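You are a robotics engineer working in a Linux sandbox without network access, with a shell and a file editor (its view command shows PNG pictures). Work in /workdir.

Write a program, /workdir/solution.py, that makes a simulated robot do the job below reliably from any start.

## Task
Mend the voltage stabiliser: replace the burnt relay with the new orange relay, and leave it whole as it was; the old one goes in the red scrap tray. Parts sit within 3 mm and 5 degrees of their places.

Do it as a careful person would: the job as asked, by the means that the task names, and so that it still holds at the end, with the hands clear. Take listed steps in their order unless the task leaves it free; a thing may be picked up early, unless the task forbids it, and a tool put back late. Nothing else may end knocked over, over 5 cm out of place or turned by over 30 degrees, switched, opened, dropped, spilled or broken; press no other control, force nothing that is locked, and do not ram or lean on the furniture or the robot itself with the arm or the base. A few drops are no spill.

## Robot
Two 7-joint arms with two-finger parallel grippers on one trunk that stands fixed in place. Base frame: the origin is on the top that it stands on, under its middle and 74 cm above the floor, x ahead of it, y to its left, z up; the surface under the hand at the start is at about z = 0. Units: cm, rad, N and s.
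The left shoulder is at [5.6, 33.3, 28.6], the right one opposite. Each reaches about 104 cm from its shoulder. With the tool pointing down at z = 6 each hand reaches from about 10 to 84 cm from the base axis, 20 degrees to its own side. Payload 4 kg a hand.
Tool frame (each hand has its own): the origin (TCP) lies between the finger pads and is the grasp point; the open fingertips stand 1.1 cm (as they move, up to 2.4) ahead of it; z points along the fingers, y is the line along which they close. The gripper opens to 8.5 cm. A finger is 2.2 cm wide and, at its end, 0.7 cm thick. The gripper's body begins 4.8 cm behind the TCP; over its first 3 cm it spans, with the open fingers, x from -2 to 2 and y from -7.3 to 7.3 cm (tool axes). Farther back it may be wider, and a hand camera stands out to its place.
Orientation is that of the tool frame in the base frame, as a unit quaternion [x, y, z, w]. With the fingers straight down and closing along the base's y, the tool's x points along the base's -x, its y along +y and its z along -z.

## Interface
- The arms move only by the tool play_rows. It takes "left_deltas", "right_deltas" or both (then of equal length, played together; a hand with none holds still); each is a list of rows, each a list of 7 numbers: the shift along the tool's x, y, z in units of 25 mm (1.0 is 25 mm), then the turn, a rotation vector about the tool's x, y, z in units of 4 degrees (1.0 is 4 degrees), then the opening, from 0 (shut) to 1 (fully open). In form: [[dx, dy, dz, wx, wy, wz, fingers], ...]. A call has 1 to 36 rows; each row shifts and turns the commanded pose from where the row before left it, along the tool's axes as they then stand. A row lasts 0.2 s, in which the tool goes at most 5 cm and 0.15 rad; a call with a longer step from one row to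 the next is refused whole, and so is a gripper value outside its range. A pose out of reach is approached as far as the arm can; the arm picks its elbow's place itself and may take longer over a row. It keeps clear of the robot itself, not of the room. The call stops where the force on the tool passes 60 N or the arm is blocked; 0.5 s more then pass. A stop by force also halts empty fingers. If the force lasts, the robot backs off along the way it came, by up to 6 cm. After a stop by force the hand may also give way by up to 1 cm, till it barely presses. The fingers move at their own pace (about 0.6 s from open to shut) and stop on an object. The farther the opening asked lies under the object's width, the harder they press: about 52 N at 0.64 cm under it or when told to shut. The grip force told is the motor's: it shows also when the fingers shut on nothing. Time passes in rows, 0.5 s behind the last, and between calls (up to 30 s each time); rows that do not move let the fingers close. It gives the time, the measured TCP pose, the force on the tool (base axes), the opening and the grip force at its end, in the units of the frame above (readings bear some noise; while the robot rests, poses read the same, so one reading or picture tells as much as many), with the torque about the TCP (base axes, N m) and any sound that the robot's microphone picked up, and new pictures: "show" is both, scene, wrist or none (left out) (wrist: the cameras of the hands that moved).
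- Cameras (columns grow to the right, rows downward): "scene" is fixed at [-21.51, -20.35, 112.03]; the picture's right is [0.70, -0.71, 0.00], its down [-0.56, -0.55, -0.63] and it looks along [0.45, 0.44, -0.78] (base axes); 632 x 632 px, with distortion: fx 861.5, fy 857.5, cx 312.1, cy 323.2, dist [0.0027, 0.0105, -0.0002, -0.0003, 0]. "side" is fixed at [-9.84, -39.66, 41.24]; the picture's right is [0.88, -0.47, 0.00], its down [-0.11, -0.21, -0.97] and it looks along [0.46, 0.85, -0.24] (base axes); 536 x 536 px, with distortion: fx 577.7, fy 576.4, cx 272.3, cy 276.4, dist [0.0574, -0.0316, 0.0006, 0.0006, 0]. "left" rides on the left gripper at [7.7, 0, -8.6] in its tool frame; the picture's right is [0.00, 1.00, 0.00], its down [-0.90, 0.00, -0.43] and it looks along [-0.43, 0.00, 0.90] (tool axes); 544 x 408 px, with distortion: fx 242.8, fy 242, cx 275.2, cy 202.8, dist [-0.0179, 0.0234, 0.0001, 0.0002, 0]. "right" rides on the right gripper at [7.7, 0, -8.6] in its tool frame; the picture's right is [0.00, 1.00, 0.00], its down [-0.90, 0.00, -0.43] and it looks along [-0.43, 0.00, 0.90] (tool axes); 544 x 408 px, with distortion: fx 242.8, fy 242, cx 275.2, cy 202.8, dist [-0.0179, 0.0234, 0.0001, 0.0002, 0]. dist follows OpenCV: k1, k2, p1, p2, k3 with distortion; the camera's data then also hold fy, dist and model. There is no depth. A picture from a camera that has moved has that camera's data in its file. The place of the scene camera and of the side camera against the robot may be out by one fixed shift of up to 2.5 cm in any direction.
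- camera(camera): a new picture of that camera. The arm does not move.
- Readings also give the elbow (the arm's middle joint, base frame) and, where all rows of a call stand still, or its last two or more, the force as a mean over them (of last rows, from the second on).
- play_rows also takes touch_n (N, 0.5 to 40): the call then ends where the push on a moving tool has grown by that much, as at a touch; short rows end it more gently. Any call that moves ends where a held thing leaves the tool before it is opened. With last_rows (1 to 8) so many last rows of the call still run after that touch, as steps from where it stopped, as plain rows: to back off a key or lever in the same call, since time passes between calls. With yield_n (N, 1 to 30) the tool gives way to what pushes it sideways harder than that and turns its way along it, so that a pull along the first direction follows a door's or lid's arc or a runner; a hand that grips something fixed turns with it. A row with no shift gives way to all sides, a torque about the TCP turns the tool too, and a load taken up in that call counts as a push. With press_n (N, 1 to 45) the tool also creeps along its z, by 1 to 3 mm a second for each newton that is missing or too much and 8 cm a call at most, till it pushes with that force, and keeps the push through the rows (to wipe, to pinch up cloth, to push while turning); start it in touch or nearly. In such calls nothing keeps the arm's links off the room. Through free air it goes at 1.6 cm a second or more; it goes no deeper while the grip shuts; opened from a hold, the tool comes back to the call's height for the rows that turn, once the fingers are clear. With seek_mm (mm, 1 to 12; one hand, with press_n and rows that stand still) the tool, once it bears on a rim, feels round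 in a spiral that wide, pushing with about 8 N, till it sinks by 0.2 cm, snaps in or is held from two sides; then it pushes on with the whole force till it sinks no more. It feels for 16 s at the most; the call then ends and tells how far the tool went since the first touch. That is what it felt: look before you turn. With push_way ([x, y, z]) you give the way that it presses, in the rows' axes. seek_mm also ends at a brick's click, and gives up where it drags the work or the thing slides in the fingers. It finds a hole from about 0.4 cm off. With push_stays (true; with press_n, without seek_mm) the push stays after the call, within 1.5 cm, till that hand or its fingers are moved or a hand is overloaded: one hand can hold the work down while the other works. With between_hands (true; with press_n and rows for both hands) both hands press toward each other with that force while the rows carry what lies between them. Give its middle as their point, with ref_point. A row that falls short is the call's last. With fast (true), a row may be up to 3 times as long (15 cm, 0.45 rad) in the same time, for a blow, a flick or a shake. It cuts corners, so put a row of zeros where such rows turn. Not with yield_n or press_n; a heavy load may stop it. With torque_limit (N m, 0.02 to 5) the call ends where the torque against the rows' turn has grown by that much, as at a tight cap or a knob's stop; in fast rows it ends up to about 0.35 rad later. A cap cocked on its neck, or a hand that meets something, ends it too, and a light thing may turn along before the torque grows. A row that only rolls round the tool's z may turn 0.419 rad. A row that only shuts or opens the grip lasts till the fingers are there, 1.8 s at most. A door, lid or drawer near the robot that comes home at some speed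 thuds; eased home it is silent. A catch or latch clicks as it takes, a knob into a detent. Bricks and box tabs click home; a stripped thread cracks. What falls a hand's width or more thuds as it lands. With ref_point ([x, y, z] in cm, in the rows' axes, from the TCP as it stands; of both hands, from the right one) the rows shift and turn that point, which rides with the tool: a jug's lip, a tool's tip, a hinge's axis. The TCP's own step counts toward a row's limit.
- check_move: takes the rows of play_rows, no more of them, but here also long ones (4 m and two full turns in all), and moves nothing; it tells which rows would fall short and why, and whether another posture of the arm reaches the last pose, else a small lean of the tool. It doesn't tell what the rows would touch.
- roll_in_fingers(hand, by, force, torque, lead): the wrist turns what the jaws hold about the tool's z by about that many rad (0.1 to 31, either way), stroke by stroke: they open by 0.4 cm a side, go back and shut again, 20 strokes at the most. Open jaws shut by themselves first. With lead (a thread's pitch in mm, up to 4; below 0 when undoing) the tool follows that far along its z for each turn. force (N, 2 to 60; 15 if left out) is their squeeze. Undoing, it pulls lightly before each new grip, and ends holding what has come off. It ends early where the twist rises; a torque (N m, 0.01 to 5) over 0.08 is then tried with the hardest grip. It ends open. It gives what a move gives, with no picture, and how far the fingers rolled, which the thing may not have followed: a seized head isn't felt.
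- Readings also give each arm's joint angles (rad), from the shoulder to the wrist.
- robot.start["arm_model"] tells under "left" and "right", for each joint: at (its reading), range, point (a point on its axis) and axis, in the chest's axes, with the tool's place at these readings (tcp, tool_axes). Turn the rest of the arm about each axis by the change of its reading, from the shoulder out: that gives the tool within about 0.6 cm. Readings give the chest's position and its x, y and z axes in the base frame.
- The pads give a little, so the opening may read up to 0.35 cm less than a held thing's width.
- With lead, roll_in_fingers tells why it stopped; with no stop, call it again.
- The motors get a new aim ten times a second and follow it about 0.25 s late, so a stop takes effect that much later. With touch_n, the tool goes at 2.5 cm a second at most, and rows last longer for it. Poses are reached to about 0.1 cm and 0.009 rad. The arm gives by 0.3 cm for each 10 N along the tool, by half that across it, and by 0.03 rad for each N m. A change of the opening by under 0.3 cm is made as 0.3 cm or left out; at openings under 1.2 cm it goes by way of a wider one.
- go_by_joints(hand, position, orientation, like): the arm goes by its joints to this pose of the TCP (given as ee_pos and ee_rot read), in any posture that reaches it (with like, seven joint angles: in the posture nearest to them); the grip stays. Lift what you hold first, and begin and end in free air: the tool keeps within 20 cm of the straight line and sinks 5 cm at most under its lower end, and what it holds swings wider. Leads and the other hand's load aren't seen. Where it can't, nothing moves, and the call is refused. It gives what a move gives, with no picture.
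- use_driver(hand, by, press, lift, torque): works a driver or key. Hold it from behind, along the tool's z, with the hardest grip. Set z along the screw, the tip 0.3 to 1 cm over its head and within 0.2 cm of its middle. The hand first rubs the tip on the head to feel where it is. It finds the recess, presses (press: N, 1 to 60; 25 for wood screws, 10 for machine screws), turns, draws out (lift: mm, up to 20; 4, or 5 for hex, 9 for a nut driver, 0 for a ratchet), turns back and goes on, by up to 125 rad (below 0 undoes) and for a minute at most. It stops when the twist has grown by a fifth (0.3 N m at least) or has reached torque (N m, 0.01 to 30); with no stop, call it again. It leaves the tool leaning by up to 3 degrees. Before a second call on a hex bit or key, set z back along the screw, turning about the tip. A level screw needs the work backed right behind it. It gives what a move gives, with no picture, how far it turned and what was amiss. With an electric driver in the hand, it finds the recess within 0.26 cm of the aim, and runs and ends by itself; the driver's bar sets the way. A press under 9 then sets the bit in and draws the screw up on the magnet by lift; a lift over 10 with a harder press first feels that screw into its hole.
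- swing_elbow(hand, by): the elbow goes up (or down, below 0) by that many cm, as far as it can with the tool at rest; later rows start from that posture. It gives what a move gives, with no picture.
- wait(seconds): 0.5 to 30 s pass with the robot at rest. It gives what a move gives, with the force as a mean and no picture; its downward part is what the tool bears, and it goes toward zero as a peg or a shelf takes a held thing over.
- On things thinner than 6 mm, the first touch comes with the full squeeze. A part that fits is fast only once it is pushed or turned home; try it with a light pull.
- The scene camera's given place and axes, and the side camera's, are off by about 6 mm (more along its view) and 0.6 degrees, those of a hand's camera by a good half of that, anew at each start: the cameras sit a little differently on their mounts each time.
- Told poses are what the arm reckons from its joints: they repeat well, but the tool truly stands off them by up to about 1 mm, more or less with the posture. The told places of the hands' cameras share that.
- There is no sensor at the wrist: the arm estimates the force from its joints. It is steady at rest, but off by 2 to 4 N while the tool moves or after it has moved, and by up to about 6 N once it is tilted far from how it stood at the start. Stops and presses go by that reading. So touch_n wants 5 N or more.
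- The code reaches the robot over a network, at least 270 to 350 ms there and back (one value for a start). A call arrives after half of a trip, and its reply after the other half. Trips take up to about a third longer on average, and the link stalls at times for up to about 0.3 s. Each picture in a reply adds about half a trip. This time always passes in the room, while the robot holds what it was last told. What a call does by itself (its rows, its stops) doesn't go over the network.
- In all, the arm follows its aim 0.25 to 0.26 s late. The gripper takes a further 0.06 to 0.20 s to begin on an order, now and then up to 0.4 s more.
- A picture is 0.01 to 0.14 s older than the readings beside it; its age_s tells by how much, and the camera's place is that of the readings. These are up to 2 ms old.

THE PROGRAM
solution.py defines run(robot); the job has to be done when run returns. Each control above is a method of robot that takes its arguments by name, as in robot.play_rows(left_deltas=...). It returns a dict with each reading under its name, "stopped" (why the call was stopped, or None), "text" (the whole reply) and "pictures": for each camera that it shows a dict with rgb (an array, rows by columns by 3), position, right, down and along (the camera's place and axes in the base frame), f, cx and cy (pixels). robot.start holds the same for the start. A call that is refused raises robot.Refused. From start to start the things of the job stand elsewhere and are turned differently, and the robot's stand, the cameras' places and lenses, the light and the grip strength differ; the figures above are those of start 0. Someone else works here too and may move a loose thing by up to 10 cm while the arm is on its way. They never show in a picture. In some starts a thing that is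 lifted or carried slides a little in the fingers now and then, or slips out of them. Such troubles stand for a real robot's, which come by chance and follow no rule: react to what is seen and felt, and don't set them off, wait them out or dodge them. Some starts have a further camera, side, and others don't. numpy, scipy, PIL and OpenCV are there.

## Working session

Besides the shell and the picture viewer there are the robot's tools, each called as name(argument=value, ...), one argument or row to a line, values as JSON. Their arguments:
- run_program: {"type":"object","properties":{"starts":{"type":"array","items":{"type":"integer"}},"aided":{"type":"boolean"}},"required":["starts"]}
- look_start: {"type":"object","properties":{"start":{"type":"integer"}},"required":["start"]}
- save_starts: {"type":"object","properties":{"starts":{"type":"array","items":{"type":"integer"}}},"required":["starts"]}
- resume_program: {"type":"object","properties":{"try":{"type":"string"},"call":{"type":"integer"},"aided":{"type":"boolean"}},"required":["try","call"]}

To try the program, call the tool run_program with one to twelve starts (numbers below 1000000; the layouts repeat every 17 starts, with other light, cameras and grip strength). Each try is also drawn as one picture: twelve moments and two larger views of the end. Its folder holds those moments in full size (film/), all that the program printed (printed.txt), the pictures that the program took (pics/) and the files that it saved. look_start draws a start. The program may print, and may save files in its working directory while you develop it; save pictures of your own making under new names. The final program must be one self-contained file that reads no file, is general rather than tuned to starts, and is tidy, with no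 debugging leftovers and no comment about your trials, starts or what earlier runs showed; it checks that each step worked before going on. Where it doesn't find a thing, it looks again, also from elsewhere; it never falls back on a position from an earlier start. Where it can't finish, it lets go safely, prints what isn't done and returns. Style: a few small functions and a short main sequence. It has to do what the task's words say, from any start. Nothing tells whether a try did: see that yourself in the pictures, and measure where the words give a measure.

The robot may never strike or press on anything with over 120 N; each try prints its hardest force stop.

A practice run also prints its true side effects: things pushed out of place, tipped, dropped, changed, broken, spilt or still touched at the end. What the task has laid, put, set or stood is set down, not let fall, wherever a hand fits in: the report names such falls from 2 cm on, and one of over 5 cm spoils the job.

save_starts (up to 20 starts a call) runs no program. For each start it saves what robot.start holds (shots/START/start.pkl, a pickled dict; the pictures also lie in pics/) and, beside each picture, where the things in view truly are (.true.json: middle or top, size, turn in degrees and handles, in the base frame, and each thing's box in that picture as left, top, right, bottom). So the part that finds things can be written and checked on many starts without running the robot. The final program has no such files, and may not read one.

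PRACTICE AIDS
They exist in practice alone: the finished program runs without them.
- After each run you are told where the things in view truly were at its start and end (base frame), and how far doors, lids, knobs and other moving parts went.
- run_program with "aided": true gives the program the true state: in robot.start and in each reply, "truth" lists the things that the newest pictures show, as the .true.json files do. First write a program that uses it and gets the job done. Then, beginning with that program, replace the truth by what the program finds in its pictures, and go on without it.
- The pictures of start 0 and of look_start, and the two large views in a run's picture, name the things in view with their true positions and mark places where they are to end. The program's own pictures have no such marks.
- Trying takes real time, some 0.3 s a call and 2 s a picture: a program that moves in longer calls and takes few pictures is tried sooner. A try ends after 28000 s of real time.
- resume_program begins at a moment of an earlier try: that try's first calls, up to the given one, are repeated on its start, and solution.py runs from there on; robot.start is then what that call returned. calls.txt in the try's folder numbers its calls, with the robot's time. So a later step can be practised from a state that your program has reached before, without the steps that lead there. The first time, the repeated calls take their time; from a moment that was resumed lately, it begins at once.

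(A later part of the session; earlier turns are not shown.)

View /workdir/tmp/m.png

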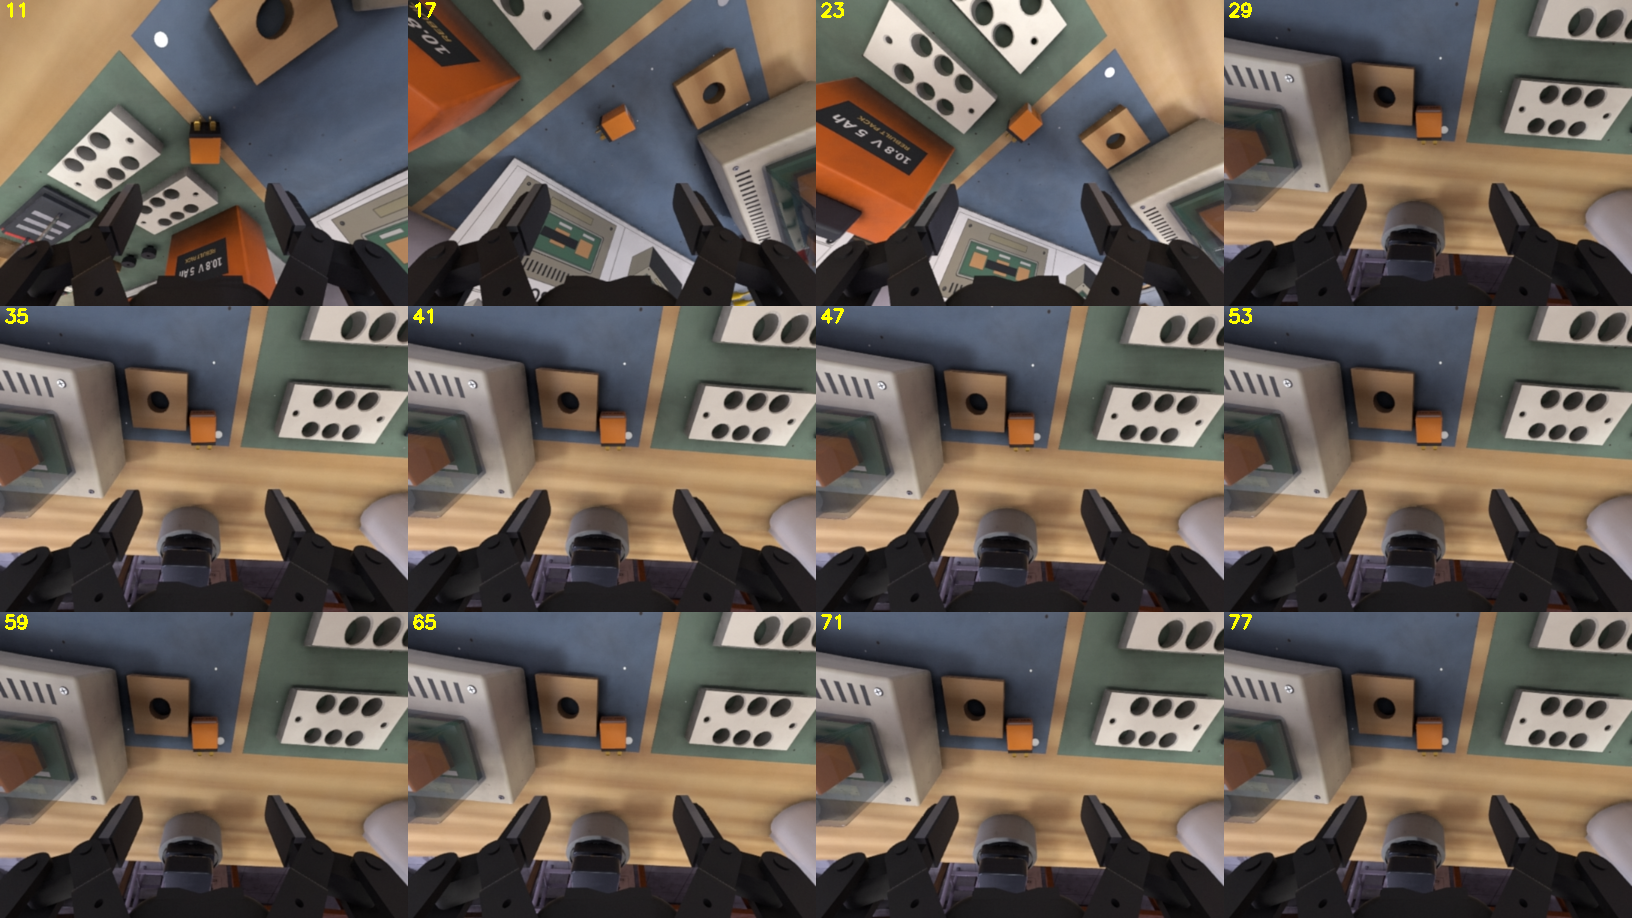

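```bash
cd /workdir && ls && ls dev && wc -l solution.py && cat build.sh && cat dev/40_arm.py
```

```text
build.sh
dev
mont.py
old
pics
pr.sh
runs
shots
solution.py
start0
tmp
05_log.py
10_geometry.py
15_things.py
20_vision.py
30_room.py
40_arm.py
50_bench.py
60_job.py
90_dev.py
base0.py
kin0.py
x_drop.py
x_len.py
x_res.py
x_side.py
x_t.py
1110 solution.py
#!/bin/bash
# usage: build.sh dev [extra files] | final
cd /workdir/dev
F="10_geometry.py 15_things.py 20_vision.py 30_room.py 40_arm.py 50_bench.py 60_job.py"
if [ "$1" = final ]; then cat $F | grep -v '# DEV$' > ../solution.py; else shift; cat $F 90_dev.py "$@" > ../solution.py; fi
cd .. && python -c "import solution" && wc -l solution.py
# ---------------------------------------------------------------- the arms

FULL_OPENING = 8.5
HOVER = 6.0
CAMERA = (7.7, 0.0, -8.6)
UNFIT = 250.0  # the cost from which on a tool pose is not used
# Balls (x, y, z, radius) in the tool frame around the knuckles, the cameras, the hand and the wrist.
HAND = np.array([(0, 3.2, -2, 1.5), (0, -3.2, -2, 1.5), (0, 4.6, -6, 2.2), (0, -4.6, -6, 2.2),
                 (8, 0, -9.3, 2.6), (6, 3, -15, 2.5), (6, -3, -15, 2.5), (-4, 0, -11, 2.4),
                 (0, 0, -10, 4.4), (0, 0, -16, 4.6), (0, 0, -23, 5), (0, 0, -31, 7)])
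FINGERTIPS = np.array([(0, 2.6, 1.2, 1.2), (0, -2.6, 1.2, 1.2)])
FOREARM = np.array([(0, 0, -10, 5), (0, 0, -18, 5), (0, 0, -26, 5)])
# Ways to swing round the arm's foot: the share of its lean that the hand keeps, the widest radius, a cost.
SWINGS = [(1, np.inf, 0), (0, np.inf, 2), (0, 26, 5), (0, 20, 8)]


class Arm:
    """One arm: its last readings, what it holds, and its moves."""

    def __init__(self, robot, side):
        model = robot.start["arm_model"][side]
        joints = np.array([*model["point"], model["tcp"]]) + robot.start["chest position"]
        self.robot, self.side, self.reply = robot, side, robot.start
        self.shoulder = np.array([*joints[0, :2], joints[1, 2]])
        self.links = norm(np.diff(joints[1::2], axis=0), axis=1)
        self.roll_sign = np.sign(model["axis"][0][2])
        self.outward = np.sign(self.shoulder[1])
        self.opening = FULL_OPENING
        self.part, self.in_hand, self.width = None, None, 0.0
        self.mount_error = np.zeros(6)
        self.sounds, self.mishaps = [], []

    def read(self, name):
        return self.reply[f"{self.side}_{name}"]

    def pose(self):
        return shift(*self.read("ee_pos")) @ turn(*Rotation.from_quat(self.read("ee_rot")).as_rotvec())

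    def look(self, known):
        return View(self, self.robot.camera(camera=self.side)["pictures"][self.side], known)

    def rows(self, path, step, swing):
        rows = []
        for a, b in zip([self.pose(), *path], path):
            move = inv(a) @ b
            spin = Rotation.from_matrix(move[:3, :3]).as_rotvec()
            count = int(max(norm(move[:3, 3]) / step, norm(spin) / swing)) + 1
            for i in range(count):
                ahead = move[:3, 3] @ turn(*spin * i / count)[:3, :3]
                rows.append([*ahead / count / 2.5, *np.degrees(spin) / count / 4,
                             self.opening / FULL_OPENING])
        return np.array(rows).tolist()

    def follow(self, path, step=3.5, **options):
        """Move through the poses of path. Returns why the arm stopped early, or None."""
        rows = self.rows(path, step, 0.13)
        for i in range(0, len(rows), 36):
            self.reply = self.robot.play_rows(**{f"{self.side}_deltas": rows[i:i + 36]}, **options)
            self.sounds.append(self.reply.get("heard") or "")
            if self.part and (self.read("opening") < self.width - 0.8 or "left the tool" in self.reply["text"]):
                part, self.part = self.part, None
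                raise Lost(part, self.pose() @ self.in_hand, "has left the fingers")
            if self.reply["stopped"]:
                break
        return self.reply["stopped"]

    def can_follow(self, path):
        try:
            reply = self.robot.check_move(**{f"{self.side}_deltas": self.rows(path, 100, 3)})
        except self.robot.Refused:
            return False
        return f"{self.side} hand would fall short" not in reply

    def rise(self, height, step=2.5, **options):
        return self.follow([shift(z=height) @ self.pose()], step, **options)

    def fingers(self, opening):
        self.opening = min(opening, FULL_OPENING)
        self.follow([self.pose()])

    def press(self, force, **options):
        self.follow([self.pose()] * 8, press_n=force, push_way=(-self.pose()[2, :3]).tolist(), **options)

    def ease_off(self):
        for _ in range(6):
            if self.read("ft_force")[2] > 10:
                self.rise(0.022 * self.read("ft_force")[2], 0.3)

    def back_off(self):
        self.rise(np.clip(30 - self.pose()[2, 3], 0, HOVER), 1.5)

    def let_go(self):
        part, self.part = self.part, None
        self.fingers(self.read("opening") + 1.2)
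        if part is COVER:
            self.follow([self.pose() @ shift(z=-3.5)], 1.0)
        self.back_off()
        self.fingers(FULL_OPENING)

    def last_heard(self, sound, other):
        """Whether a sound was heard, and the other one not since."""
        sounds = " ".join(self.sounds)
        return sounds.rfind(sound) > sounds.rfind(other)

    def mishaps_near(self, pose):
        return sum(apart(mishap, pose)[0] < HOVER + 2 for mishap in self.mishaps)

    def forearms(self, tools):
        """The forearm's poses with the elbow up: at the wrist, y along the elbow's axis, z away from it."""
        upper, fore, hand = self.links
        poses = tools @ shift(z=-hand)
        span = poses[:, :3, 3] - self.shoulder
        length, along, hinge = norm(span, axis=1), unit(span), unit(np.cross([0, 0, 1], span))
        cosine = np.clip((length ** 2 + fore ** 2 - upper ** 2) / (2 * length * fore), -1, 1)[:, None]
        ahead = cosine * along + np.sqrt(1 - cosine ** 2) * np.cross(hinge, along)
        poses[:, :3, :3] = np.stack([np.cross(hinge, ahead), hinge, ahead], axis=2)
        return poses

    def strain(self, room, tools):
        """A cost for tool poses that bring the joints near their ends, or the forearm near things."""
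        forearms = self.forearms(tools)
        span = forearms[:, :3, 3] - self.shoulder
        length, radius = norm(span, axis=1), norm(span[:, :2], axis=1)
        x, y, z = np.einsum("nij,ni->jn", tools[:, :3, :3], forearms[:, :3, 2])
        forward_bend = np.sum(forearms[:, :3, 0] * tools[:, :3, 2], axis=1)
        return (10 * beyond(26.0, length) + beyond(length, 67.0) + beyond(16.0, radius)
                + 300 * beyond(np.arccos(np.clip(z, -1, 1)), 1.8) + 100 * beyond(0.25, forward_bend)
                + 30 * beyond(np.abs(np.arctan2(y, x)), 2.6) + 30 * beyond(np.abs(heading(span.T)), 1.9)
                + room.crowding(forearms, FOREARM))

    def cost(self, room, tools):
        """A cost for tool poses: strain, and nearness to things, to the table and to earlier mishaps."""
        heights = ball_places(tools, HAND)[..., 2] - HAND[:, 3]
        costs = 10 * beyond(1.5, heights).sum(axis=1) + 0.1 * beyond(17.0, heights[:, -1])
        if (costs >= UNFIT).all():
            return costs
        for distance, angle in (apart(tools, pose) for pose in self.mishaps):
            costs += 15 * (distance < HOVER + 1) * (angle < 0.4)
        costs += room.crowding(tools, HAND) + 0.2 * room.crowding(tools, FINGERTIPS)
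        return costs + self.strain(room, tools)

    def polar(self, tool):
        """A tool pose as radius, bearing and height about the arm's foot, twist and lean."""
        out = tool[:2, 3] - self.shoulder[:2]
        yaw, lean = yaw_and_lean(tool)
        return np.array([norm(out), heading(out), tool[2, 3], wrap(yaw - heading(out)), lean])

    def from_polar(self, radius, bearing, height, twist, lean):
        point = apply(flat(*self.shoulder[:2], bearing), [radius, 0, height])
        return tool_pose(point, bearing + twist, lean)

    def route(self, room, start, goal, part, in_hand):
        """The lowest clear way: up, round the arm's foot, if need be straightened or drawn in, and down."""
        a, b = self.polar(start), self.polar(goal)
        if np.allclose(start, self.pose()):
            joints = self.read("joint angles")
            twist = self.roll_sign * (joints[4] + joints[6])
            a[3] = twist + wrap(a[3] - twist)
        balls, arcs = np.vstack([HAND, load(part, in_hand)]), []
        for height, (leaning, widest, effort) in product(range(8, 45, 2), SWINGS):
            a[2], b[2] = max(a[2], height), max(b[2], height)
            between = np.linspace(a, b, 25) * (1, 1, 1, 1, leaning)
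            between[:, 0] = np.minimum(between[:, 0], widest)
            points = [*np.linspace(a, between[0], 3, False), *between, *np.linspace(between[-1], b, 4)[1:]]
            arc = np.array([self.from_polar(*point) for point in points])
            effort += 0.2 * self.strain(room, arc).max() + 0.1 * height
            arcs.append((room.crowding(arc, balls).sum() + effort, arc))
        return [*min(arcs, key=lambda entry: entry[0])[1][::3], goal]

    def route_to(self, room, goal):
        return self.route(room, self.pose(), goal, self.part, self.in_hand)

    def raise_elbow(self):
        """Bring the elbow back up if it has drifted to a side."""
        span = apply(self.pose(), (0, 0, -self.links[2])) - self.shoulder
        if abs((self.read("elbow") - self.shoulder) @ unit(np.cross([0, 0, 1], span))) > 10:
            self.reply = self.robot.swing_elbow(hand=self.side, by=20)

    def unwind(self, room):
        """If the upper arm or the wrist has rolled over, turn it back, high up and with both nearly straight."""
        joints, bearing = self.read("joint angles"), -0.6 * self.outward
        if abs(joints[2]) > 1.6 or joints[5] < 0:
            self.travel(room, self.from_polar(54, bearing, 42, 0, 0.9))
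            with suppress(self.robot.Refused):
                self.reply = self.robot.go_by_joints(
                    hand=self.side, position=self.read("ee_pos"), orientation=self.read("ee_rot"),
                    like=[float(self.roll_sign * bearing), 0, 0, 1.9, 0, 0.35, 0])
            log('   unwound', np.array(joints), np.array(self.read("joint angles")))  # DEV

    def travel(self, room, goal):
        stopped = self.follow(self.route_to(room, goal))
        if stopped or apart(self.pose(), goal)[0] > 1.0:
            raise Trouble(f"the {self.side} hand did not get to its place ({stopped})")
        self.raise_elbow()

    def travel_to_best(self, room, tools, penalties, above=0.0):
        """Travel to, or above, the cheapest of the tool poses that is in reach, and give its index."""
        for index in cheapest(tools, penalties + self.cost(room, tools) + way_cost(self.pose(), tools)):
            goal = shift(z=above) @ tools[index]
            if self.can_follow([*self.route_to(room, goal), tools[index]]):
                self.travel(room, goal)
                return index
        raise Trouble(f"the {self.side} hand finds no way to its place")


def load(part, in_hand):
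    """Balls in the tool frame around the fingertips and what they hold."""
    return np.vstack([FINGERTIPS, *((*apply(in_hand, ball[:3]), ball[3]) for ball in (part.balls if part else ()))])


def way_cost(start, tools):
    distance, angle = apart(tools, start)
    return 0.04 * distance + 0.3 * angle


def cheapest(tools, costs):
    """Indices of tool poses to try in turn; those like one that was tried move back in the queue."""
    for _ in range(30):
        if not np.less(costs, UNFIT).any():
            return
        index = np.argmin(costs)
        yield index
        distance, angle = apart(tools, tools[index])
        costs = costs + 4.0 * (distance < 10) * (angle < 1.0)
        costs[index] = UNFIT


def grips(part, at):
    """The ways to pinch a part between two side faces of a hold: (cost, tool pose in its frame, width)."""
    leans = np.radians(np.arange(-60, 61, 5))
    for (hold, size, slant, cost), axis, side, lean in product(part.holds, (0, 1), (1, -1), leans):
        block = at @ hold
        across, width = side * block[:3, axis], size[axis]
        if abs(across[2]) > 0.75 or width > FULL_OPENING:
            continue
        middle = shift(*block[:3, 3]) @ turn(z=heading(across)) @ turn(y=-np.arcsin(across[2]))
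        tips = inv(block) @ middle @ tool_pose((0, 0, 0), np.pi / 2, lean) @ shift(z=1.2)
        for up in (block[2, :3], np.array(TOP[0])):  # the tips stay above its underside and above its foot
            spare = up @ tips[:3, 3] - 1.1 * abs(up @ tips[:3, 0]) + np.abs(up) @ size / 2
            tips = shift(*up * max(0.3 - spare, 0)) @ tips
        if -tips[2, 2] >= np.cos(slant):
            yield cost + 8 * lean ** 2 + width, hold @ tips @ shift(z=-fingertip_lead(width)), width


def onward_cost(arm, room, part, poses, goals, penalties):
    """For poses of a part that differ in place and heading, the cost of taking it on to the best goal."""
    costs = np.full(len(poses), UNFIT)
    for cost, grip, _ in grips(part, poses[0]) if len(poses) else ():
        cost += np.min(penalties + arm.cost(room, goals @ grip), initial=UNFIT)
        if cost < UNFIT:
            costs = np.minimum(costs, 8 + cost + arm.cost(room, poses @ grip))
    return costs


def choose_grip(arm, room, part, at, goals, penalties):
    """The grip, and its width, with which the arm best takes the part to one of the goals."""
    choices, costs = [], []
    for cost, grip, width in grips(part, at):
        cost += arm.cost(room, (at @ grip)[None])[0]
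        if cost < UNFIT and len(goals):
            totals = cost + penalties + arm.cost(room, goals @ grip) + way_cost(at @ grip, goals @ grip)
            choices.append((grip, width, goals[totals.argmin()]))
            costs.append(totals.min())
    for index in cheapest(np.array([choice[0] for choice in choices]), costs):
        grip, width, goal = choices[index]
        above, above_goal = shift(z=HOVER) @ [at, goal] @ grip
        onward = arm.route(room, above, above_goal, part, inv(grip))
        log('   grip?', round(costs[index], 1), arm.polar(at @ grip), goal[:3, 3], arm.polar(goal @ grip))  # DEV
        if arm.can_follow([*arm.route_to(room, above), at @ grip, *onward, goal @ grip]):
            return grip, width
    arm.mishaps.append(at)
    raise Lost(part, at, "cannot be moved from where it seems to be")
```

```bash
cd /workdir && cat dev/5*.py dev/6*.py
```

```text
# ---------------------------------------------------------------- knowing where things are

# Radius, outward bearing and lean of the hand for looking over the table.
LOOKOUTS = [(28, 0.8, 0.2), (28, 0.15, 0.2), (46, -0.2, 0.05), (28, -0.7, 0.2), (28, -1.4, 0.2)]


class Bench:
    """What is known of the work place, and the arm that works there."""

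    def __init__(self, robot):
        self.arm, self.idle_arm = Arm(robot, "right"), Arm(robot, "left")
        self.heights = LEVELS[-1] * (CELLS[..., 0] > -4)  # ahead of the robot, what is unseen counts as tall
        self.bare = np.zeros(CELLS.shape[:2], bool)
        self.overview, self.surveys = [], 0
        self.loose = {}  # the poses of the things that rest by themselves
        self.searches = {}  # for each lost thing, where to look next
        self.seats = {COVER: COVER_SEAT, NEW: shift(*SOCKETS.mean(axis=0))}  # in the stabiliser's frame
        self.seated = {COVER, BURNT}

    def seat(self, part):
        return self.where(STABILISER) @ self.seats[part]

    def where(self, thing):
        if thing in self.seated:
            return self.seat(thing)
        if thing not in self.loose:
            self.locate(thing)
        return self.loose[thing]

    def in_tray(self, pose):
        return TRAY in self.loose and all(np.abs(inv(self.loose[TRAY]) @ pose)[:2, 3] < np.divide(WALLS[1][:2], 2))

    def note(self, thing, pose):
        """From now on the thing's own shape stands for it in the map."""
        self.loose[thing] = pose
        centre, size = thing.blocks[0]
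        self.heights[footprint(pose @ shift(*centre), size, 2.0)] = 0

    def forget(self, thing, near):
        thing = STABILISER if thing in self.seated else thing
        self.loose.pop(thing, None)
        self.overview = []
        if near is not None:
            self.searches[thing] = cycle([near, near, None])

    def room(self, without=()):
        poses = dict(self.loose)
        if STABILISER in poses and COVER in self.seated:
            poses[COVER] = self.seat(COVER)
        things = [(pose @ shift(*centre), size)
                  for thing, pose in poses.items() if thing not in without for centre, size in thing.blocks]
        feet = [(shift(*self.arm.shoulder), (9, 9, 22)), (shift(*self.idle_arm.shoulder), (9, 9, 50))]
        mast = [(shift(), (12, 10, 26)), (shift(x=-6), (13, 5, 100))]
        return Room(self.heights, self.bare, things + feet + mast)

    def change_arms(self):
        arm = self.arm
        arm.travel(self.room(), arm.from_polar(28, 0.3 * arm.outward, 38, arm.polar(arm.pose())[3], 0))
        self.arm, self.idle_arm = self.idle_arm, arm

    def survey(self):
        """Look over the table from high up, from other places each time."""
        arm, views = self.arm, []
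        nearer, aside = (0, 6)[self.surveys % 2], (0, -0.3, 0.25)[self.surveys % 3]
        self.surveys += 1
        for radius, bearing, lean in LOOKOUTS:
            arm.travel(self.room(), arm.from_polar(radius - nearer, (bearing + aside) * arm.outward, 38, 0, lean))
            views.append(arm.look(self.loose))
        heights, bare = map_table(views)
        self.overview, self.heights, self.bare = views, np.minimum(self.heights, heights), self.bare | bare
        return views

    def close_view(self, point, twist, distance):
        """A slanting picture of a point from one side."""
        arm, room = self.arm, self.room()
        arm.unwind(room)
        yaw, ahead = heading(point - arm.shoulder) + twist, CAMERA + distance * unit([-0.3, 0, 0.95])
        options = np.array(list(product((-0.6, -0.3, 0, 0.3, 0.6), np.arange(-0.55, 0.7, 0.15), range(0, 20, 4))))
        tools = np.array([tool_pose(point, yaw + more, lean) @ shift(*-ahead) @ shift(z=-back)
                          for more, lean, back in options])
        penalties = (options - (0, -0.1, 0)) ** 2 @ (4, 8, 0.2)
        penalties += 10 * room.crowding(tools, load(arm.part, arm.in_hand))
        if STABILISER in self.loose:
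            eyes, corners = tools[:, None, :3] @ (*CAMERA, 1), around(point, 1.5, 3)
            penalties += 2 * hidden_by_case(self.loose[STABILISER], eyes, corners).sum(axis=1)
        arm.travel_to_best(room, tools, penalties)
        return arm.look(self.loose)

    def places(self, thing, near):
        """Where a thing may rest: on or beside the bare table and, if it is a part, on other things."""
        heights, cells = self.room().heights, np.s_[::thing.grid, ::thing.grid]
        if near is None:
            open_cells = ndimage.distance_transform_edt(~self.bare) < (5 if thing.holds else 12)
            return CELLS[cells][open_cells[cells]]
        close = norm(CELLS[..., :2] - near[:2, 3], axis=-1) < 18
        layers = [(heights < 8, 0.0)]
        if thing.holds:
            on_case = footprint(self.where(STABILISER) @ shift(*CASE[0]), CASE[1], 3)
            layers += [(heights < 8, 2.0), *((on_case, level) for level in (5.0, 7.4, 9.5, 11.5))]
        return np.vstack([CELLS[cells][(close & layer)[cells]] + (0, 0, level) for layer, level in layers])

    def vacant(self, thing, poses):
        """For each pose, whether a part can be there: outside the case and the other parts."""
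        if not thing.holds:
            return np.ones(len(poses), bool)
        work = self.where(STABILISER)
        inside = np.abs(ball_places(inv(work) @ poses, np.array(thing.balls)) - CASE[0]) < np.divide(CASE[1], 2)
        filled = (SOCKETS[:, 0] != self.seats[NEW][0, 3]) | bool(self.seated - {COVER})
        others = np.vstack([apply(work, SOCKETS[filled]),
                            *(pose[:3, 3] for part, pose in self.loose.items() if part.holds)])
        return ~inside.all(axis=2).any(axis=1) & (norm(poses[:, None, :3, 3] - others, axis=2) > 2.4).all(axis=1)

    def fits(self, thing, views, rest, places, tries, play):
        poses = placed(spun([rest], thing.degrees), places)
        fits = find(views, thing, poses[self.vacant(thing, poses)], tries, play)
        return [(score, pose) for score, pose in fits if self.vacant(thing, pose[None])[0]]

    def guesses(self, thing, views, places):
        """A few poses at which the views show something like the thing, the likeliest first."""
        fits, poses = [], []
        for rest in thing.rests[:3]:
            fits += self.fits(thing, views, rest, coloured(views, thing, rest, places), 12,
                              ANYHOW if places[:, 2].any() else ON_ITS_LEVEL)
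        for score, pose in sorted(fits, key=lambda fit: -fit[0]):
            if score > 0.2 and all(apart(pose, other)[0] > 2.5 for other in poses):
                poses.append(pose)
                if len(poses) < 5: report('   guess', thing, score, pose)  # DEV
        return poses[:3]

    def inspect(self, thing, guess, earlier_views):
        """Fit a thing, in whichever way it rests, to close pictures from two sides."""
        point = apply(guess, thing.fine["point"].mean(axis=0))
        views = [self.close_view(point, twist, 21 if thing.holds else 25) for twist in (1.3, -1.3)]
        if thing is STABILISER:
            return self.calibrate(views, earlier_views, guess)
        fits, below = [], (*guess[:2, 3], TRAY_FLOOR * self.in_tray(guess))
        for index, rest in enumerate(thing.rests):
            for place, play, doubt in ((below, ON_ITS_LEVEL, 0.0), ((guess - rest)[:3, 3], ANYHOW, 0.12)):
                fits += [(score - doubt - 0.1 * (index > 2), pose)
                         for score, pose in self.fits(thing, views, rest, around(place, 2, 1), 8, play)]
        return best(fits)

    def calibrate(self, views, earlier_views, guess):
        """Fit the stabiliser together with the camera's mount, from places all along its row of relays."""
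        fits = []
        for along in np.arange(-6, 6.1, 0.5):
            self.arm.mount_error = np.zeros(6)
            pose = refine(views, STABILISER.rough, guess @ shift(along), WITH_MOUNT, (1.2, 0.6))
            pose = refine(earlier_views + views, STABILISER.fine, pose, WITH_MOUNT, (0.4, 0.4))
            score, pose = best(match(views, STABILISER, way_round) for way_round in spun_in_place(pose, 180))
            doubt = 0.01 * beyond(np.abs(self.arm.mount_error / WITH_MOUNT[6:]), 2.0).sum()
            fits.append((score - doubt, pose, self.arm.mount_error))
        score, pose, self.arm.mount_error = best(fits)
        log('   mount', self.arm.mount_error[:3], np.degrees(self.arm.mount_error[3:]))  # DEV
        self.tried = fits  # DEV
        return score, pose

    def locate(self, thing):
        """Seek a thing about the place where it was lost, or else all over the table."""
        near = next(self.searches[thing]) if thing in self.searches else None
        if near is None:
            views = self.overview or self.survey()
        else:
            views = [self.close_view(np.array([*near[:2, 3], 7]), twist, 29) for twist in (-1.4, 0, 1.4)]
        fits = []
        for guess in self.guesses(thing, views, self.places(thing, near)):
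            fits.append(self.inspect(thing, guess, views))
            report('inspect', thing, *fits[-1])  # DEV
            if fits[-1][0] > thing.found + 0.15:
                break
        score, pose = best(fits)
        if score < thing.found:
            raise Lost(thing, None, "was not found")
        if thing is COVER and near is not None and pose[2, 2] > 0.9 and pose[:, 0] @ near[:, 0] < 0:
            pose = pose @ turn(z=np.pi)  # its two ends look alike
        self.note(thing, pose)

    def check(self, thing):
        """Look at a thing from where the hand is, and give its corrected pose."""
        if thing in self.seated:
            return self.check(STABILISER) @ self.seats[thing]
        expected, views = self.loose[thing], [self.arm.look(self.loose)]
        turns = spun_in_place(expected, 90 if thing is NEW and expected[2, 2] > 0.99 else 360)
        fits = [match(views, thing, guess) for guess in placed(turns, around((0, 0, 0), 0.7, 0.7))]
        pose = max(fits, key=lambda fit: fit[0] - 0.08 * apart(fit[1], expected)[0])[1]
        report('check', thing, likeness(views, thing.fine, pose[None], 0.2, thing.there)[0], pose)  # DEV
        if not shows(views, thing, pose, 0.2, thing.there):
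            raise Lost(thing, expected, "is not where it was")
        self.loose[thing] = pose
        return pose

    def confirm(self, thing):
        """Make sure that a thing has stayed as it was while the hand came close."""
        thing = STABILISER if thing in self.seated else thing
        views = [self.arm.look(self.loose)]
        report('confirm', thing, likeness(views, thing.fine, self.loose[thing][None], 0.4, thing.close)[0], self.loose[thing])  # DEV
        if not shows(views, thing, self.loose[thing], 0.4, thing.close):
            raise Lost(thing, self.loose[thing], "has moved")


# ---------------------------------------------------------------- handling the parts

def pick(bench, part, goals, penalties=0.0):
    """Take a part up in a grip that suits the goals."""
    arm, at = bench.arm, bench.where(part)
    arm.unwind(bench.room())
    grip, width = choose_grip(arm, bench.room(without=[part]), part, at, goals, penalties)
    up, back = (1.0, HOVER) if part is COVER else (HOVER, 0.0)
    arm.travel(bench.room(), shift(z=up) @ at @ grip @ shift(z=-back))
    at, expected = bench.check(part), at
    if apart(at, expected)[1] > 0.4:
        raise Trouble(f"the {part.name} is turned")
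    arm.fingers(width + (1.2 if part in bench.seated else 2.0))
    arm.follow([shift(z=up - 1) @ at @ grip @ shift(z=-back), at @ grip], 1.0, touch_n=10)
    if apart(arm.pose(), at @ grip)[0] > 0.5:
        raise Lost(part, at, "did not go between the fingers")
    bench.confirm(part)
    arm.fingers(0)
    if abs(arm.read("opening") - width) > 0.6:
        raise Lost(part, at, "is not properly between the fingers")
    arm.part, arm.in_hand, arm.width, arm.sounds = part, inv(grip), width, []
    pull_free(bench, part)


def pull_free(bench, part):
    """Lift the held part slowly, or with a short tug if it sits so tight that the stabiliser comes along."""
    arm = bench.arm
    bench.loose.pop(part, None)
    for height, step in ((2.2, 0.25), (2.8, 3.0)):
        try:
            arm.rise(height, step)
        finally:
            if arm.last_heard("pop", "snap"):
                bench.seated.discard(part)
        if arm.read("ft_force")[2] > -20:
            bench.seated.discard(part)
            arm.rise(HOVER - height)
            return
        arm.rise(-height, 0.25)
    arm.let_go()
    raise Trouble(f"the {part.name} does not come free")


def bring(bench, part, goals, penalties=0.0):
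    """Bring a part over the best of the goals, and give that goal's index."""
    arm = bench.arm
    if arm.part is not part:
        pick(bench, part, goals, penalties)
    return arm.travel_to_best(bench.room(), goals @ inv(arm.in_hand), penalties, HOVER)


def set_down(bench, goal):
    """Lower the held part by feel, as it may have slid in the fingers, and let it go."""
    arm, part = bench.arm, bench.arm.part
    tool = goal @ inv(arm.in_hand)
    if arm.follow([shift(z=HOVER - 1) @ tool, shift(z=3.3) @ tool], 1.0, touch_n=8):
        raise Trouble(f"something is under the {part.name}")
    if not arm.follow([shift(z=-2.3) @ tool], 0.16, touch_n=6):
        raise Trouble(f"nothing bears the {part.name}")
    log('   set', arm.pose()[:3, 3] - tool[:3, 3])  # DEV
    bench.loose[part] = goal
    arm.let_go()


def free_spots(bench, room, part, rest, next_goals, next_penalties):
    """Poses on the table for a part, with the cost of leaving it there and later taking it on."""
    goals, penalties = room.spots(part, rest)
    radius = norm(goals[:, :2, 3] - bench.arm.shoulder[:2], axis=1)
    penalties += 0.1 * (apart(goals, bench.seat(part))[0] + beyond(28.0, radius) + beyond(16.0, goals[:, 0, 3]))
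    for other, pose in bench.loose.items():
        if other.holds and other is not part:
            penalties += 0.1 * beyond(18.0, apart(goals, pose)[0])
    penalties += onward_cost(bench.arm, room, part, goals, next_goals, next_penalties)
    return goals[penalties < UNFIT], penalties[penalties < UNFIT]


def put_aside(bench, part):
    """Put a part on the table: upright if the hand can turn it that far in one go, or else ready for that."""
    room, later_room = bench.room(without=[part]), bench.room(without=[part, *bench.seated])
    upright = free_spots(bench, later_room, part, part.rests[0], bench.seat(part)[None], 0.0)
    lying = [free_spots(bench, room, part, rest, *upright) for rest in part.rests if abs(rest[2, 2]) < 0.5]
    goals, penalties = map(np.concatenate, zip(upright, *lying))
    set_down(bench, goals[bring(bench, part, goals, penalties - penalties.min(initial=UNFIT))])
    bench.check(part)


def push_home(bench, part):
    """Push the held part into its seat, feeling about for it if need be. Tells whether it snapped in."""
    arm = bench.arm
    tool = bench.check(STABILISER) @ bench.seats[part] @ inv(arm.in_hand)
    if arm.follow([shift(z=HOVER - 1) @ tool, shift(z=2.2) @ tool], 1.0, touch_n=8):
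        return False
    bench.confirm(STABILISER)
    arm.sounds = []
    arm.follow([shift(z=-0.3) @ tool], 0.15, touch_n=8)
    touch = arm.pose()[2, 3] - tool[2, 3]
    log('   touch', arm.pose()[:3, 3] - tool[:3, 3], arm.sounds)  # DEV
    arm.press(45)
    if not arm.last_heard("snap", "pop"):
        log('   NO SNAP', arm.pose()[:3, 3] - tool[:3, 3], arm.sounds)  # DEV
        arm.ease_off()
        arm.follow([shift(z=touch + 0.6) @ tool], 0.5)
        arm.press(40, seek_mm=4)
        arm.press(45)
    log('   pressed', arm.pose()[:3, 3] - tool[:3, 3], arm.sounds)  # DEV
    arm.ease_off()
    log('   eased', arm.pose()[:3, 3] - tool[:3, 3], arm.read('ft_force'))  # DEV
    return arm.last_heard("snap", "pop")


# ---------------------------------------------------------------- the job

def look_around(bench, work):
    """The arms take turns to seek the work; the one on its side then does the job."""
    if work not in bench.loose and bench.surveys % 3 == 0:
        bench.change_arms()
    if bench.where(work)[1, 3] * bench.arm.outward < 0:
        bench.change_arms()
        bench.forget(work, bench.where(work))
    for thing in (work, TRAY, NEW):
        bench.where(thing)


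def stand_on_table(bench, part):
    for _ in range(5):
        if bench.arm.part is not part and np.allclose(bench.where(part)[2], part.rests[0][2], atol=0.1):
            return
        put_aside(bench, part)
    raise Trouble(f"the {part.name} does not stand")


def single_out(bench, part):
    """The burnt relay is the one whose top is not orange."""
    view = bench.close_view(apply(bench.where(STABILISER), BOARD[0]), 0.0, 22)
    tops = [apply(bench.where(STABILISER), around(socket + (0, -0.2, 1.7), 0.6, 0.3)) for socket in SOCKETS]
    orange = np.array([np.median(view.strength(points, ORANGE)) for points in tops])
    log('   orange', orange)  # DEV
    burnt = orange < (orange.min() + orange.max()) / 2 - 0.1
    if burnt.sum() != 1:
        raise Lost(part, bench.where(STABILISER), "does not stand out")
    bench.seats[part] = bench.seats[NEW] = shift(*SOCKETS[burnt][0])


def scrap(bench, part):
    if bench.arm.part is not part and bench.in_tray(bench.where(part)):
        if bench.arm.mishaps_near(bench.where(part)) > 2:
            return print(f"The {part.name} has fallen into the tray and cannot be taken up again.")
    in_tray = spun([shift(z=TRAY_FLOOR) @ rest for rest in part.rests], 30)
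    index = bring(bench, part, bench.where(TRAY) @ in_tray)
    tray = bench.check(TRAY)
    set_down(bench, tray @ in_tray[index])
    if apart(bench.check(TRAY), tray)[0] > 2:
        raise Lost(part, tray, "may have missed the tray")


def fit(bench, part):
    if bench.arm.part is not part:
        if bench.arm.mishaps_near(bench.where(part)) > 1:
            put_aside(bench, part)
        stand_on_table(bench, part)
    bring(bench, part, bench.seat(part)[None])
    if not push_home(bench, part):
        raise Trouble(f"the {part.name} did not snap in")
    bench.arm.let_go()
    if not bench.arm.last_heard("snap", "pop"):
        raise Lost(part, bench.seat(part), "came loose again")
    bench.seated.add(part)


def recover(bench, trouble):
    """Get clear after trouble, and put down what is held unless only its goal has to be found again."""
    arm = bench.arm
    arm.mishaps.append(arm.pose())
    if isinstance(trouble, Lost):
        bench.forget(trouble.thing, trouble.near)
    if not arm.part:
        return arm.let_go()
    arm.back_off()
    if not isinstance(trouble, Lost):
        arm.unwind(bench.room())
        put_aside(bench, arm.part)


def empty_hand(arm):
    """Lower what is held until something bears it, let go and get clear."""
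    with suppress(Lost):
        if arm.part:
            arm.rise(2 - arm.pose()[2, 3], 0.3, touch_n=6)
    arm.let_go()


def attempt(bench, step, thing):
    """Try a step again after each trouble, up to a limit. Tells whether it worked."""
    trouble = None
    for _ in range(20):
        try:
            if trouble:
                recover(bench, trouble)
            step(bench, thing)
            return True
        except (Trouble, bench.arm.robot.Refused) as error:
            trouble = error
            print(f"Trouble: {error}.")
    empty_hand(bench.arm)
    return False


STEPS = [("find the stabiliser, the tray and the new relay", look_around, STABILISER),
         ("stand the new relay on its pins", stand_on_table, NEW),
         ("take the cover off", stand_on_table, COVER),
         ("find the burnt relay", single_out, BURNT),
         ("put the burnt relay in the scrap tray", scrap, BURNT),
         ("plug the new relay in", fit, NEW),
         ("put the cover back", fit, COVER)]


def run(robot):
    bench, undone = Bench(robot), []
    for text, step, thing in STEPS:
        stuck = undone and BURNT in bench.seated
        if stuck or not attempt(bench, step, thing):
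            undone.append(text)
    bench.arm.back_off()
    print(f"Not done: {'; '.join(undone)}." if undone else "The stabiliser is mended.")
```

```bash
cd /workdir && cat dev/10_geometry.py dev/15_things.py dev/30_room.py
```

```text
"""Replace the burnt relay of the voltage stabiliser.

Lengths are in cm and angles in rad; a pose is a 4 x 4 matrix in the base frame.
"""
from contextlib import suppress
from dataclasses import dataclass, replace
from itertools import cycle, product

import cv2
import numpy as np
from numpy.linalg import inv, norm
from scipy import ndimage
from scipy.optimize import least_squares
from scipy.spatial.transform import Rotation


class Trouble(Exception):
    """A step did not work out."""


class Lost(Trouble):
    """A thing has to be found again; near is the pose about which to look first, if there is one."""

    def __init__(self, thing, near, why):
        super().__init__(f"the {thing.name} {why}")
        self.thing, self.near = thing, near


# ---------------------------------------------------------------- geometry

def shift(x=0.0, y=0.0, z=0.0):
    pose = np.eye(4)
    pose[:3, 3] = x, y, z
    return pose


def turn(x=0.0, y=0.0, z=0.0):
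    pose = np.eye(4)
    pose[:3, :3] = cv2.Rodrigues(np.array([x, y, z], float))[0]
    return pose


def flat(x, y, yaw, z=0.0):
    return shift(x, y, z) @ turn(z=yaw)


def apply(pose, points):
    return np.asarray(points) @ pose[:3, :3].T + pose[:3, 3]


def unit(vectors):
    return vectors / (norm(vectors, axis=-1, keepdims=True) + 1e-9)


def heading(vector):
    return np.arctan2(vector[1], vector[0])


def wrap(angle):
    return (angle + np.pi) % (2 * np.pi) - np.pi


def apart(poses, pose):
    """Distance and angle from one pose, or each of many, to another."""
    cosine = (np.sum(poses[..., :3, :3] * pose[:3, :3], axis=(-2, -1)) - 1) / 2
    return norm(poses[..., :3, 3] - pose[:3, 3], axis=-1), np.arccos(np.clip(cosine, -1, 1))


def spun(poses, degrees):
    """The poses turned about the vertical, in steps of so many degrees."""
    return np.array([turn(z=yaw) @ pose for pose in poses for yaw in np.radians(np.arange(0, 360, degrees))])


def spun_in_place(pose, degrees):
    return shift(*pose[:3, 3]) @ spun([shift(*-pose[:3, 3]) @ pose], degrees)


def placed(poses, places):
    """Each of the poses shifted to each of the places."""
    moved = np.tile(poses, (len(places), 1, 1))
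    moved[:, :3, 3] += np.repeat(places, len(poses), axis=0)
    return moved


def around(point, radius, step):
    """A level grid of places about a point."""
    line = np.arange(-radius, radius + step / 2, step)
    return np.array([(x, y, 0) for x, y in product(line, line)]) + point


def tool_pose(point, yaw, lean):
    """Fingers down and the camera towards yaw; a positive lean swings the fingertips that way."""
    return shift(*point) @ turn(z=yaw) @ turn(x=np.pi) @ turn(y=lean)


def yaw_and_lean(tool):
    return heading(tool[:3, 1]) + np.pi / 2, np.arctan2(tool[2, 0], -tool[2, 2])


def fingertip_lead(opening):
    """How far the fingertips, which swing on links, stand ahead of the TCP."""
    return np.sqrt(5.7 ** 2 - (opening / 2 - 0.5) ** 2) - 3.28


def beyond(value, limit):
    return np.maximum(value - limit, 0.0) ** 2


# ---------------------------------------------------------------- the things

# Weights on red, green, blue and their spread that are higher on a thing than around it.
ORANGE, GOLD, RED = (1.0, -0.8, -0.6, 0), (0.3, 0.4, -0.9, 0), (0.5, -1.5, 0.5, 0)
GREEN, PALE, WHITE = (-1.0, 0.6, -0.2, 0), (-0.3, 0.5, 0.6, 0), (-1.0, 0.8, 0.6, 0)
DARK, BLACK = (0, -0.5, -0.6, 0), (-0.25, -0.2, -0.2, 0)
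GREY, SMOKY = (-0.15, -0.15, -0.15, -0.7), (-0.4, -0.4, -0.4, -0.6)
TOP, BOTTOM, SIDES = [(0, 0, 1)], [(0, 0, -1)], [(1, 0, 0), (-1, 0, 0), (0, 1, 0), (0, -1, 0)]
SAMPLE = [("point", "d", 3), ("along", "d", 3), ("front", "d", 3), ("side", "d", 3), ("colour", "d", 4)]


def box(centre, size, colour, spacing, faces=TOP + BOTTOM + SIDES):
    """Samples along the edges that can outline the coloured faces of a box.

    A sample holds its point, the way along the edge, the normal of a coloured face, that of the face
    beside it if that is coloured too, and the colour.
    """
    samples = []
    for front, out in product(faces, TOP + BOTTOM + SIDES):
        along = np.cross(front, out)
        length = np.abs(along) @ size
        count = round(length / spacing)
        for i in range(count):
            point = centre + np.add(front, out) * size / 2 + along * length * ((i + 0.5) / count - 0.5)
            samples.append((point, along, front, out if out in faces else (0, 0, 0), colour))
    return np.array(samples, SAMPLE)


@dataclass(eq=False)
class Thing:
    name: str
    rough: np.ndarray  # the outline that it is sought by
    fine: np.ndarray  # the outline that it is fitted by
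    strength: float  # the least strength of its colour
    found: float  # the least likeness at which a search has found it
    there: float  # the least likeness at which it is still where it was
    close: float  # the same, with the fingers right at it
    grid: int  # cm between the places of a search
    degrees: int  # between the turns of a search
    rests: list  # its poses at rest on the table, upright first and the rare ones from the fourth on
    blocks: list  # boxes (centre, size) that enclose it, the widest one first
    holds: tuple = ()  # blocks to grip it by: (pose, size, how far the fingers may slant to their z, cost)
    balls: tuple = ()  # balls (x, y, z, radius) that enclose it


# The stabiliser's frame lies on the table: x along the row of relays, y towards their stripes.
CASE, BOARD = ((0, 0, 3.5), (19.85, 12.35, 7.0)), ((0, 0, 7.4), (15.4, 5.4, 0.8))
SOCKETS = np.array([(x, 0, 9.5) for x in (-5, 0, 5)])
COVER_SEAT = shift(z=13.5)
BODY, SHELL = ((0, 0, 0), (2.8, 2.4, 3.4)), ((0, 0, 0.2), (2.8, 2.4, 2.95))
PINS = [box((x, 0.5, -2.25), (0.5, 0.1, 0.7), GOLD, 0.25, SIDES[2:]) for x in (-0.7, 0.7)]
HANDLE, HOOD = ((0, 0, 0.25), (6.75, 1.3, 1.4)), ((0, 0, -3.75), (16.2, 6.2, 5.5))
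WALLS, TRAY_FLOOR = ((0, 0, 1.5), (9.8, 11.8, 2.8)), 0.4

STABILISER = Thing(
    "stabiliser",
    rough=np.hstack([box(*CASE, PALE, 2.0, TOP), box(*BOARD, GREEN, 2.0, TOP + SIDES),
                     *(box(socket + SHELL[0], SHELL[1], ORANGE, 0.8, TOP + SIDES) for socket in SOCKETS)]),
    fine=np.hstack([box(*CASE, PALE, 0.6, TOP), box(*BOARD, GREEN, 0.6, TOP + SIDES),
                    *(box((0.8 * vent, -4.8, 7), (0.3, 1.4, 0), DARK, 0.58, TOP) for vent in range(-10, 11))]),
    strength=-1.0, found=0.6, there=0.6, close=0.3, grid=2, degrees=10, rests=[shift()],
    blocks=[CASE, (SOCKETS[1], (12.8, 2.4, 3.4))])
TRAY = Thing(
    "scrap tray", rough=box(*WALLS, RED, 2.0), fine=box(*WALLS, RED, 0.8),
    strength=-0.2, found=0.55, there=0.62, close=0.3, grid=2, degrees=15, rests=[shift()],
    blocks=[((0, 0, 0.2), (9.8, 11.8, 0.4)), *(((x, 0, 1.5), (0.2, 11.8, 3)) for x in (-4.8, 4.8)),
            *(((0, y, 1.5), (9.8, 0.2, 3)) for y in (-5.8, 5.8))])
NEW = Thing(
    "new relay", rough=box(*SHELL, ORANGE, 1.0, TOP + SIDES),
    fine=np.hstack([box(*SHELL, ORANGE, 0.4, TOP + SIDES), box((0, 0.8, 1.7), (2.5, 0.55, 0), WHITE, 0.4, TOP),
                    box((0, 0, -1.5), (2.8, 2.4, 0.4), BLACK, 0.4, BOTTOM + SIDES), *PINS]),
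    strength=0.3, found=0.43, there=0.33, close=0.25, grid=1, degrees=45,
    rests=[shift(z=z) @ turn(*np.radians(tilt)) for z, *tilt in
           ((2.6, 0, 0), (1.2, 90, 0), (1.2, -90, 0), (1.4, 0, 90), (1.4, 0, -90), (1.7, 180, 0))],
    blocks=[((0, 0, -0.45), (2.8, 2.4, 4.3))], balls=((0, 0, -0.4, 2.3),),
    holds=((shift(), BODY[1], np.pi, 0), (shift(z=-0.45) @ turn(y=np.pi / 2), (4.3, 2.4, 2.8), np.pi, 50)))
BURNT = replace(
    NEW, name="burnt relay", rough=box(*BODY, GREY, 1.0), fine=np.hstack([box(*BODY, GREY, 0.25), *PINS]),
    strength=-0.55, found=0.5, there=0.45, close=0.05)
COVER = Thing(
    "cover", rough=np.hstack([box(*HANDLE, SMOKY, 0.8), box(*HOOD, SMOKY, 2.5)]),
    fine=np.hstack([box(*HANDLE, SMOKY, 0.4), box(*HOOD, SMOKY, 0.8)]),
    strength=-1.02, found=0.6, there=0.37, close=0.15, grid=1, degrees=20,
    rests=[shift(z=z) @ turn(np.radians(tilt)) for z, tilt in ((6.5, 0), (3.1, 90), (1.25, 138.5))],
    blocks=[((0, 0, -2.75), (16.2, 6.2, 7.5))],
    holds=((shift(), (7.0, 1.4, 2.0), 1.32, 0),
           *((shift(x, 0, -5.9) @ turn(np.pi), (0.2, 9, 9), 0.65, 10) for x in (-8, 8))),
    balls=tuple((x, 0, -3.5, 4.0) for x in (-5.5, 0, 5.5)))


def hidden_by_case(case, eyes, points):
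    """Whether the lines of sight to points lower than the stabiliser's top pass through that top."""
    eyes, points, (length, width, height) = apply(inv(case), eyes), apply(inv(case), points), CASE[1]
    share = (eyes[..., 2:] - height) / (eyes[..., 2:] - points[..., 2:])
    crossing = np.abs(eyes + share * (points - eyes))[..., :2]
    return (points[..., 2] < height - 0.5) & (crossing < (length / 2 + 0.4, width / 2 + 0.4)).all(axis=-1)


# ---------------------------------------------------------------- free space

CELLS = np.stack(np.meshgrid(np.arange(-20.0, 80), np.arange(-80.0, 81), 0.0, indexing="ij"), axis=-1)[:, :, 0]
LEVELS = np.arange(28.0)
STEEPEST, TALLEST = 8.0, 0.1  # limits to an unknown thing's height, per cm from its edge and per cell of its area


class Room:
    """For each 1 cm cell: how high things may stand there, and whether it is bare table."""

    def __init__(self, heights, bare, blocks):
        patches = ndimage.label(heights > 0)[0]
        slopes, areas = ndimage.distance_transform_edt(heights > 0), np.bincount(patches.ravel())[patches]
        self.heights, self.bare = np.min([heights, STEEPEST * slopes, TALLEST * areas], axis=0) - 1, bare.copy()
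        for pose, size in blocks:
            inside, top = footprint(pose, size, 0.5), pose[2, 3] + np.abs(pose[2, :3]) @ size / 2
            self.heights[inside], self.bare[inside] = np.maximum(self.heights[inside], round(top)), False
        free = (np.arange(50) > self.heights[..., None]) | (self.heights[..., None] < 1)
        self.distances = ndimage.distance_transform_edt(free)

    def crowding(self, poses, balls):
        """A cost for each pose at which the balls come near something that stands on the table."""
        index = np.moveaxis(ball_places(poses, balls) - CELLS[0, 0], -1, 0)
        gaps = ndimage.map_coordinates(self.distances, index, order=1, mode="nearest") - balls[:, 3]
        return (2 * beyond(2.3, gaps) + 20 * beyond(0.8, gaps)).sum(axis=1)

    def spots(self, part, rest):
        """Poses on the bare table ahead for a part in that resting pose, with a cost for tight ones."""
        space = ndimage.distance_transform_edt(self.bare & (CELLS[..., 0] > 4))
        poses = placed(spun([rest], 15), CELLS[::2, ::2][space[::2, ::2] > 3])
        balls = np.array(part.balls)
        index = np.moveaxis(ball_places(poses, balls) - CELLS[0, 0], -1, 0)[:2]
        spare = (ndimage.map_coordinates(space, index, order=1) - balls[:, 3]).min(axis=1)
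        return poses[spare > -0.7], (0.3 * beyond(3.0, spare) + 20 * beyond(0.7, spare))[spare > -0.7]


def ball_places(poses, balls):
    return np.einsum("nij,kj->nki", poses[:, :3, :3], balls[:, :3]) + poses[:, None, :3, 3]


def footprint(pose, size, margin):
    """The cells under a box about pose that rests on one of its faces."""
    local = apply(inv(pose), CELLS + (0, 0, pose[2, 3]))
    return (np.abs(local) <= np.divide(size, 2) + margin).all(axis=-1)


def map_table(views):
    """Heights and bare cells of the table: space is free along each line of sight that ends on it."""
    voxels = CELLS.reshape(-1, 1, 3) + LEVELS[:, None] * (0, 0, 1)
    votes = np.nan_to_num([view.sample(view.table(), apply(view.seen(np.eye(4)), voxels)) for view in views])
    heights = np.where((np.abs(votes) > 0.5).any(axis=0), LEVELS, LEVELS[-1]).min(axis=1).reshape(CELLS.shape[:2])
    patches = ndimage.label(heights == 0)[0]
    table = patches == np.bincount(patches[patches > 0], minlength=2).argmax()
    return heights, table & (votes[..., 0].sum(axis=0) > 0.5).reshape(table.shape)
```

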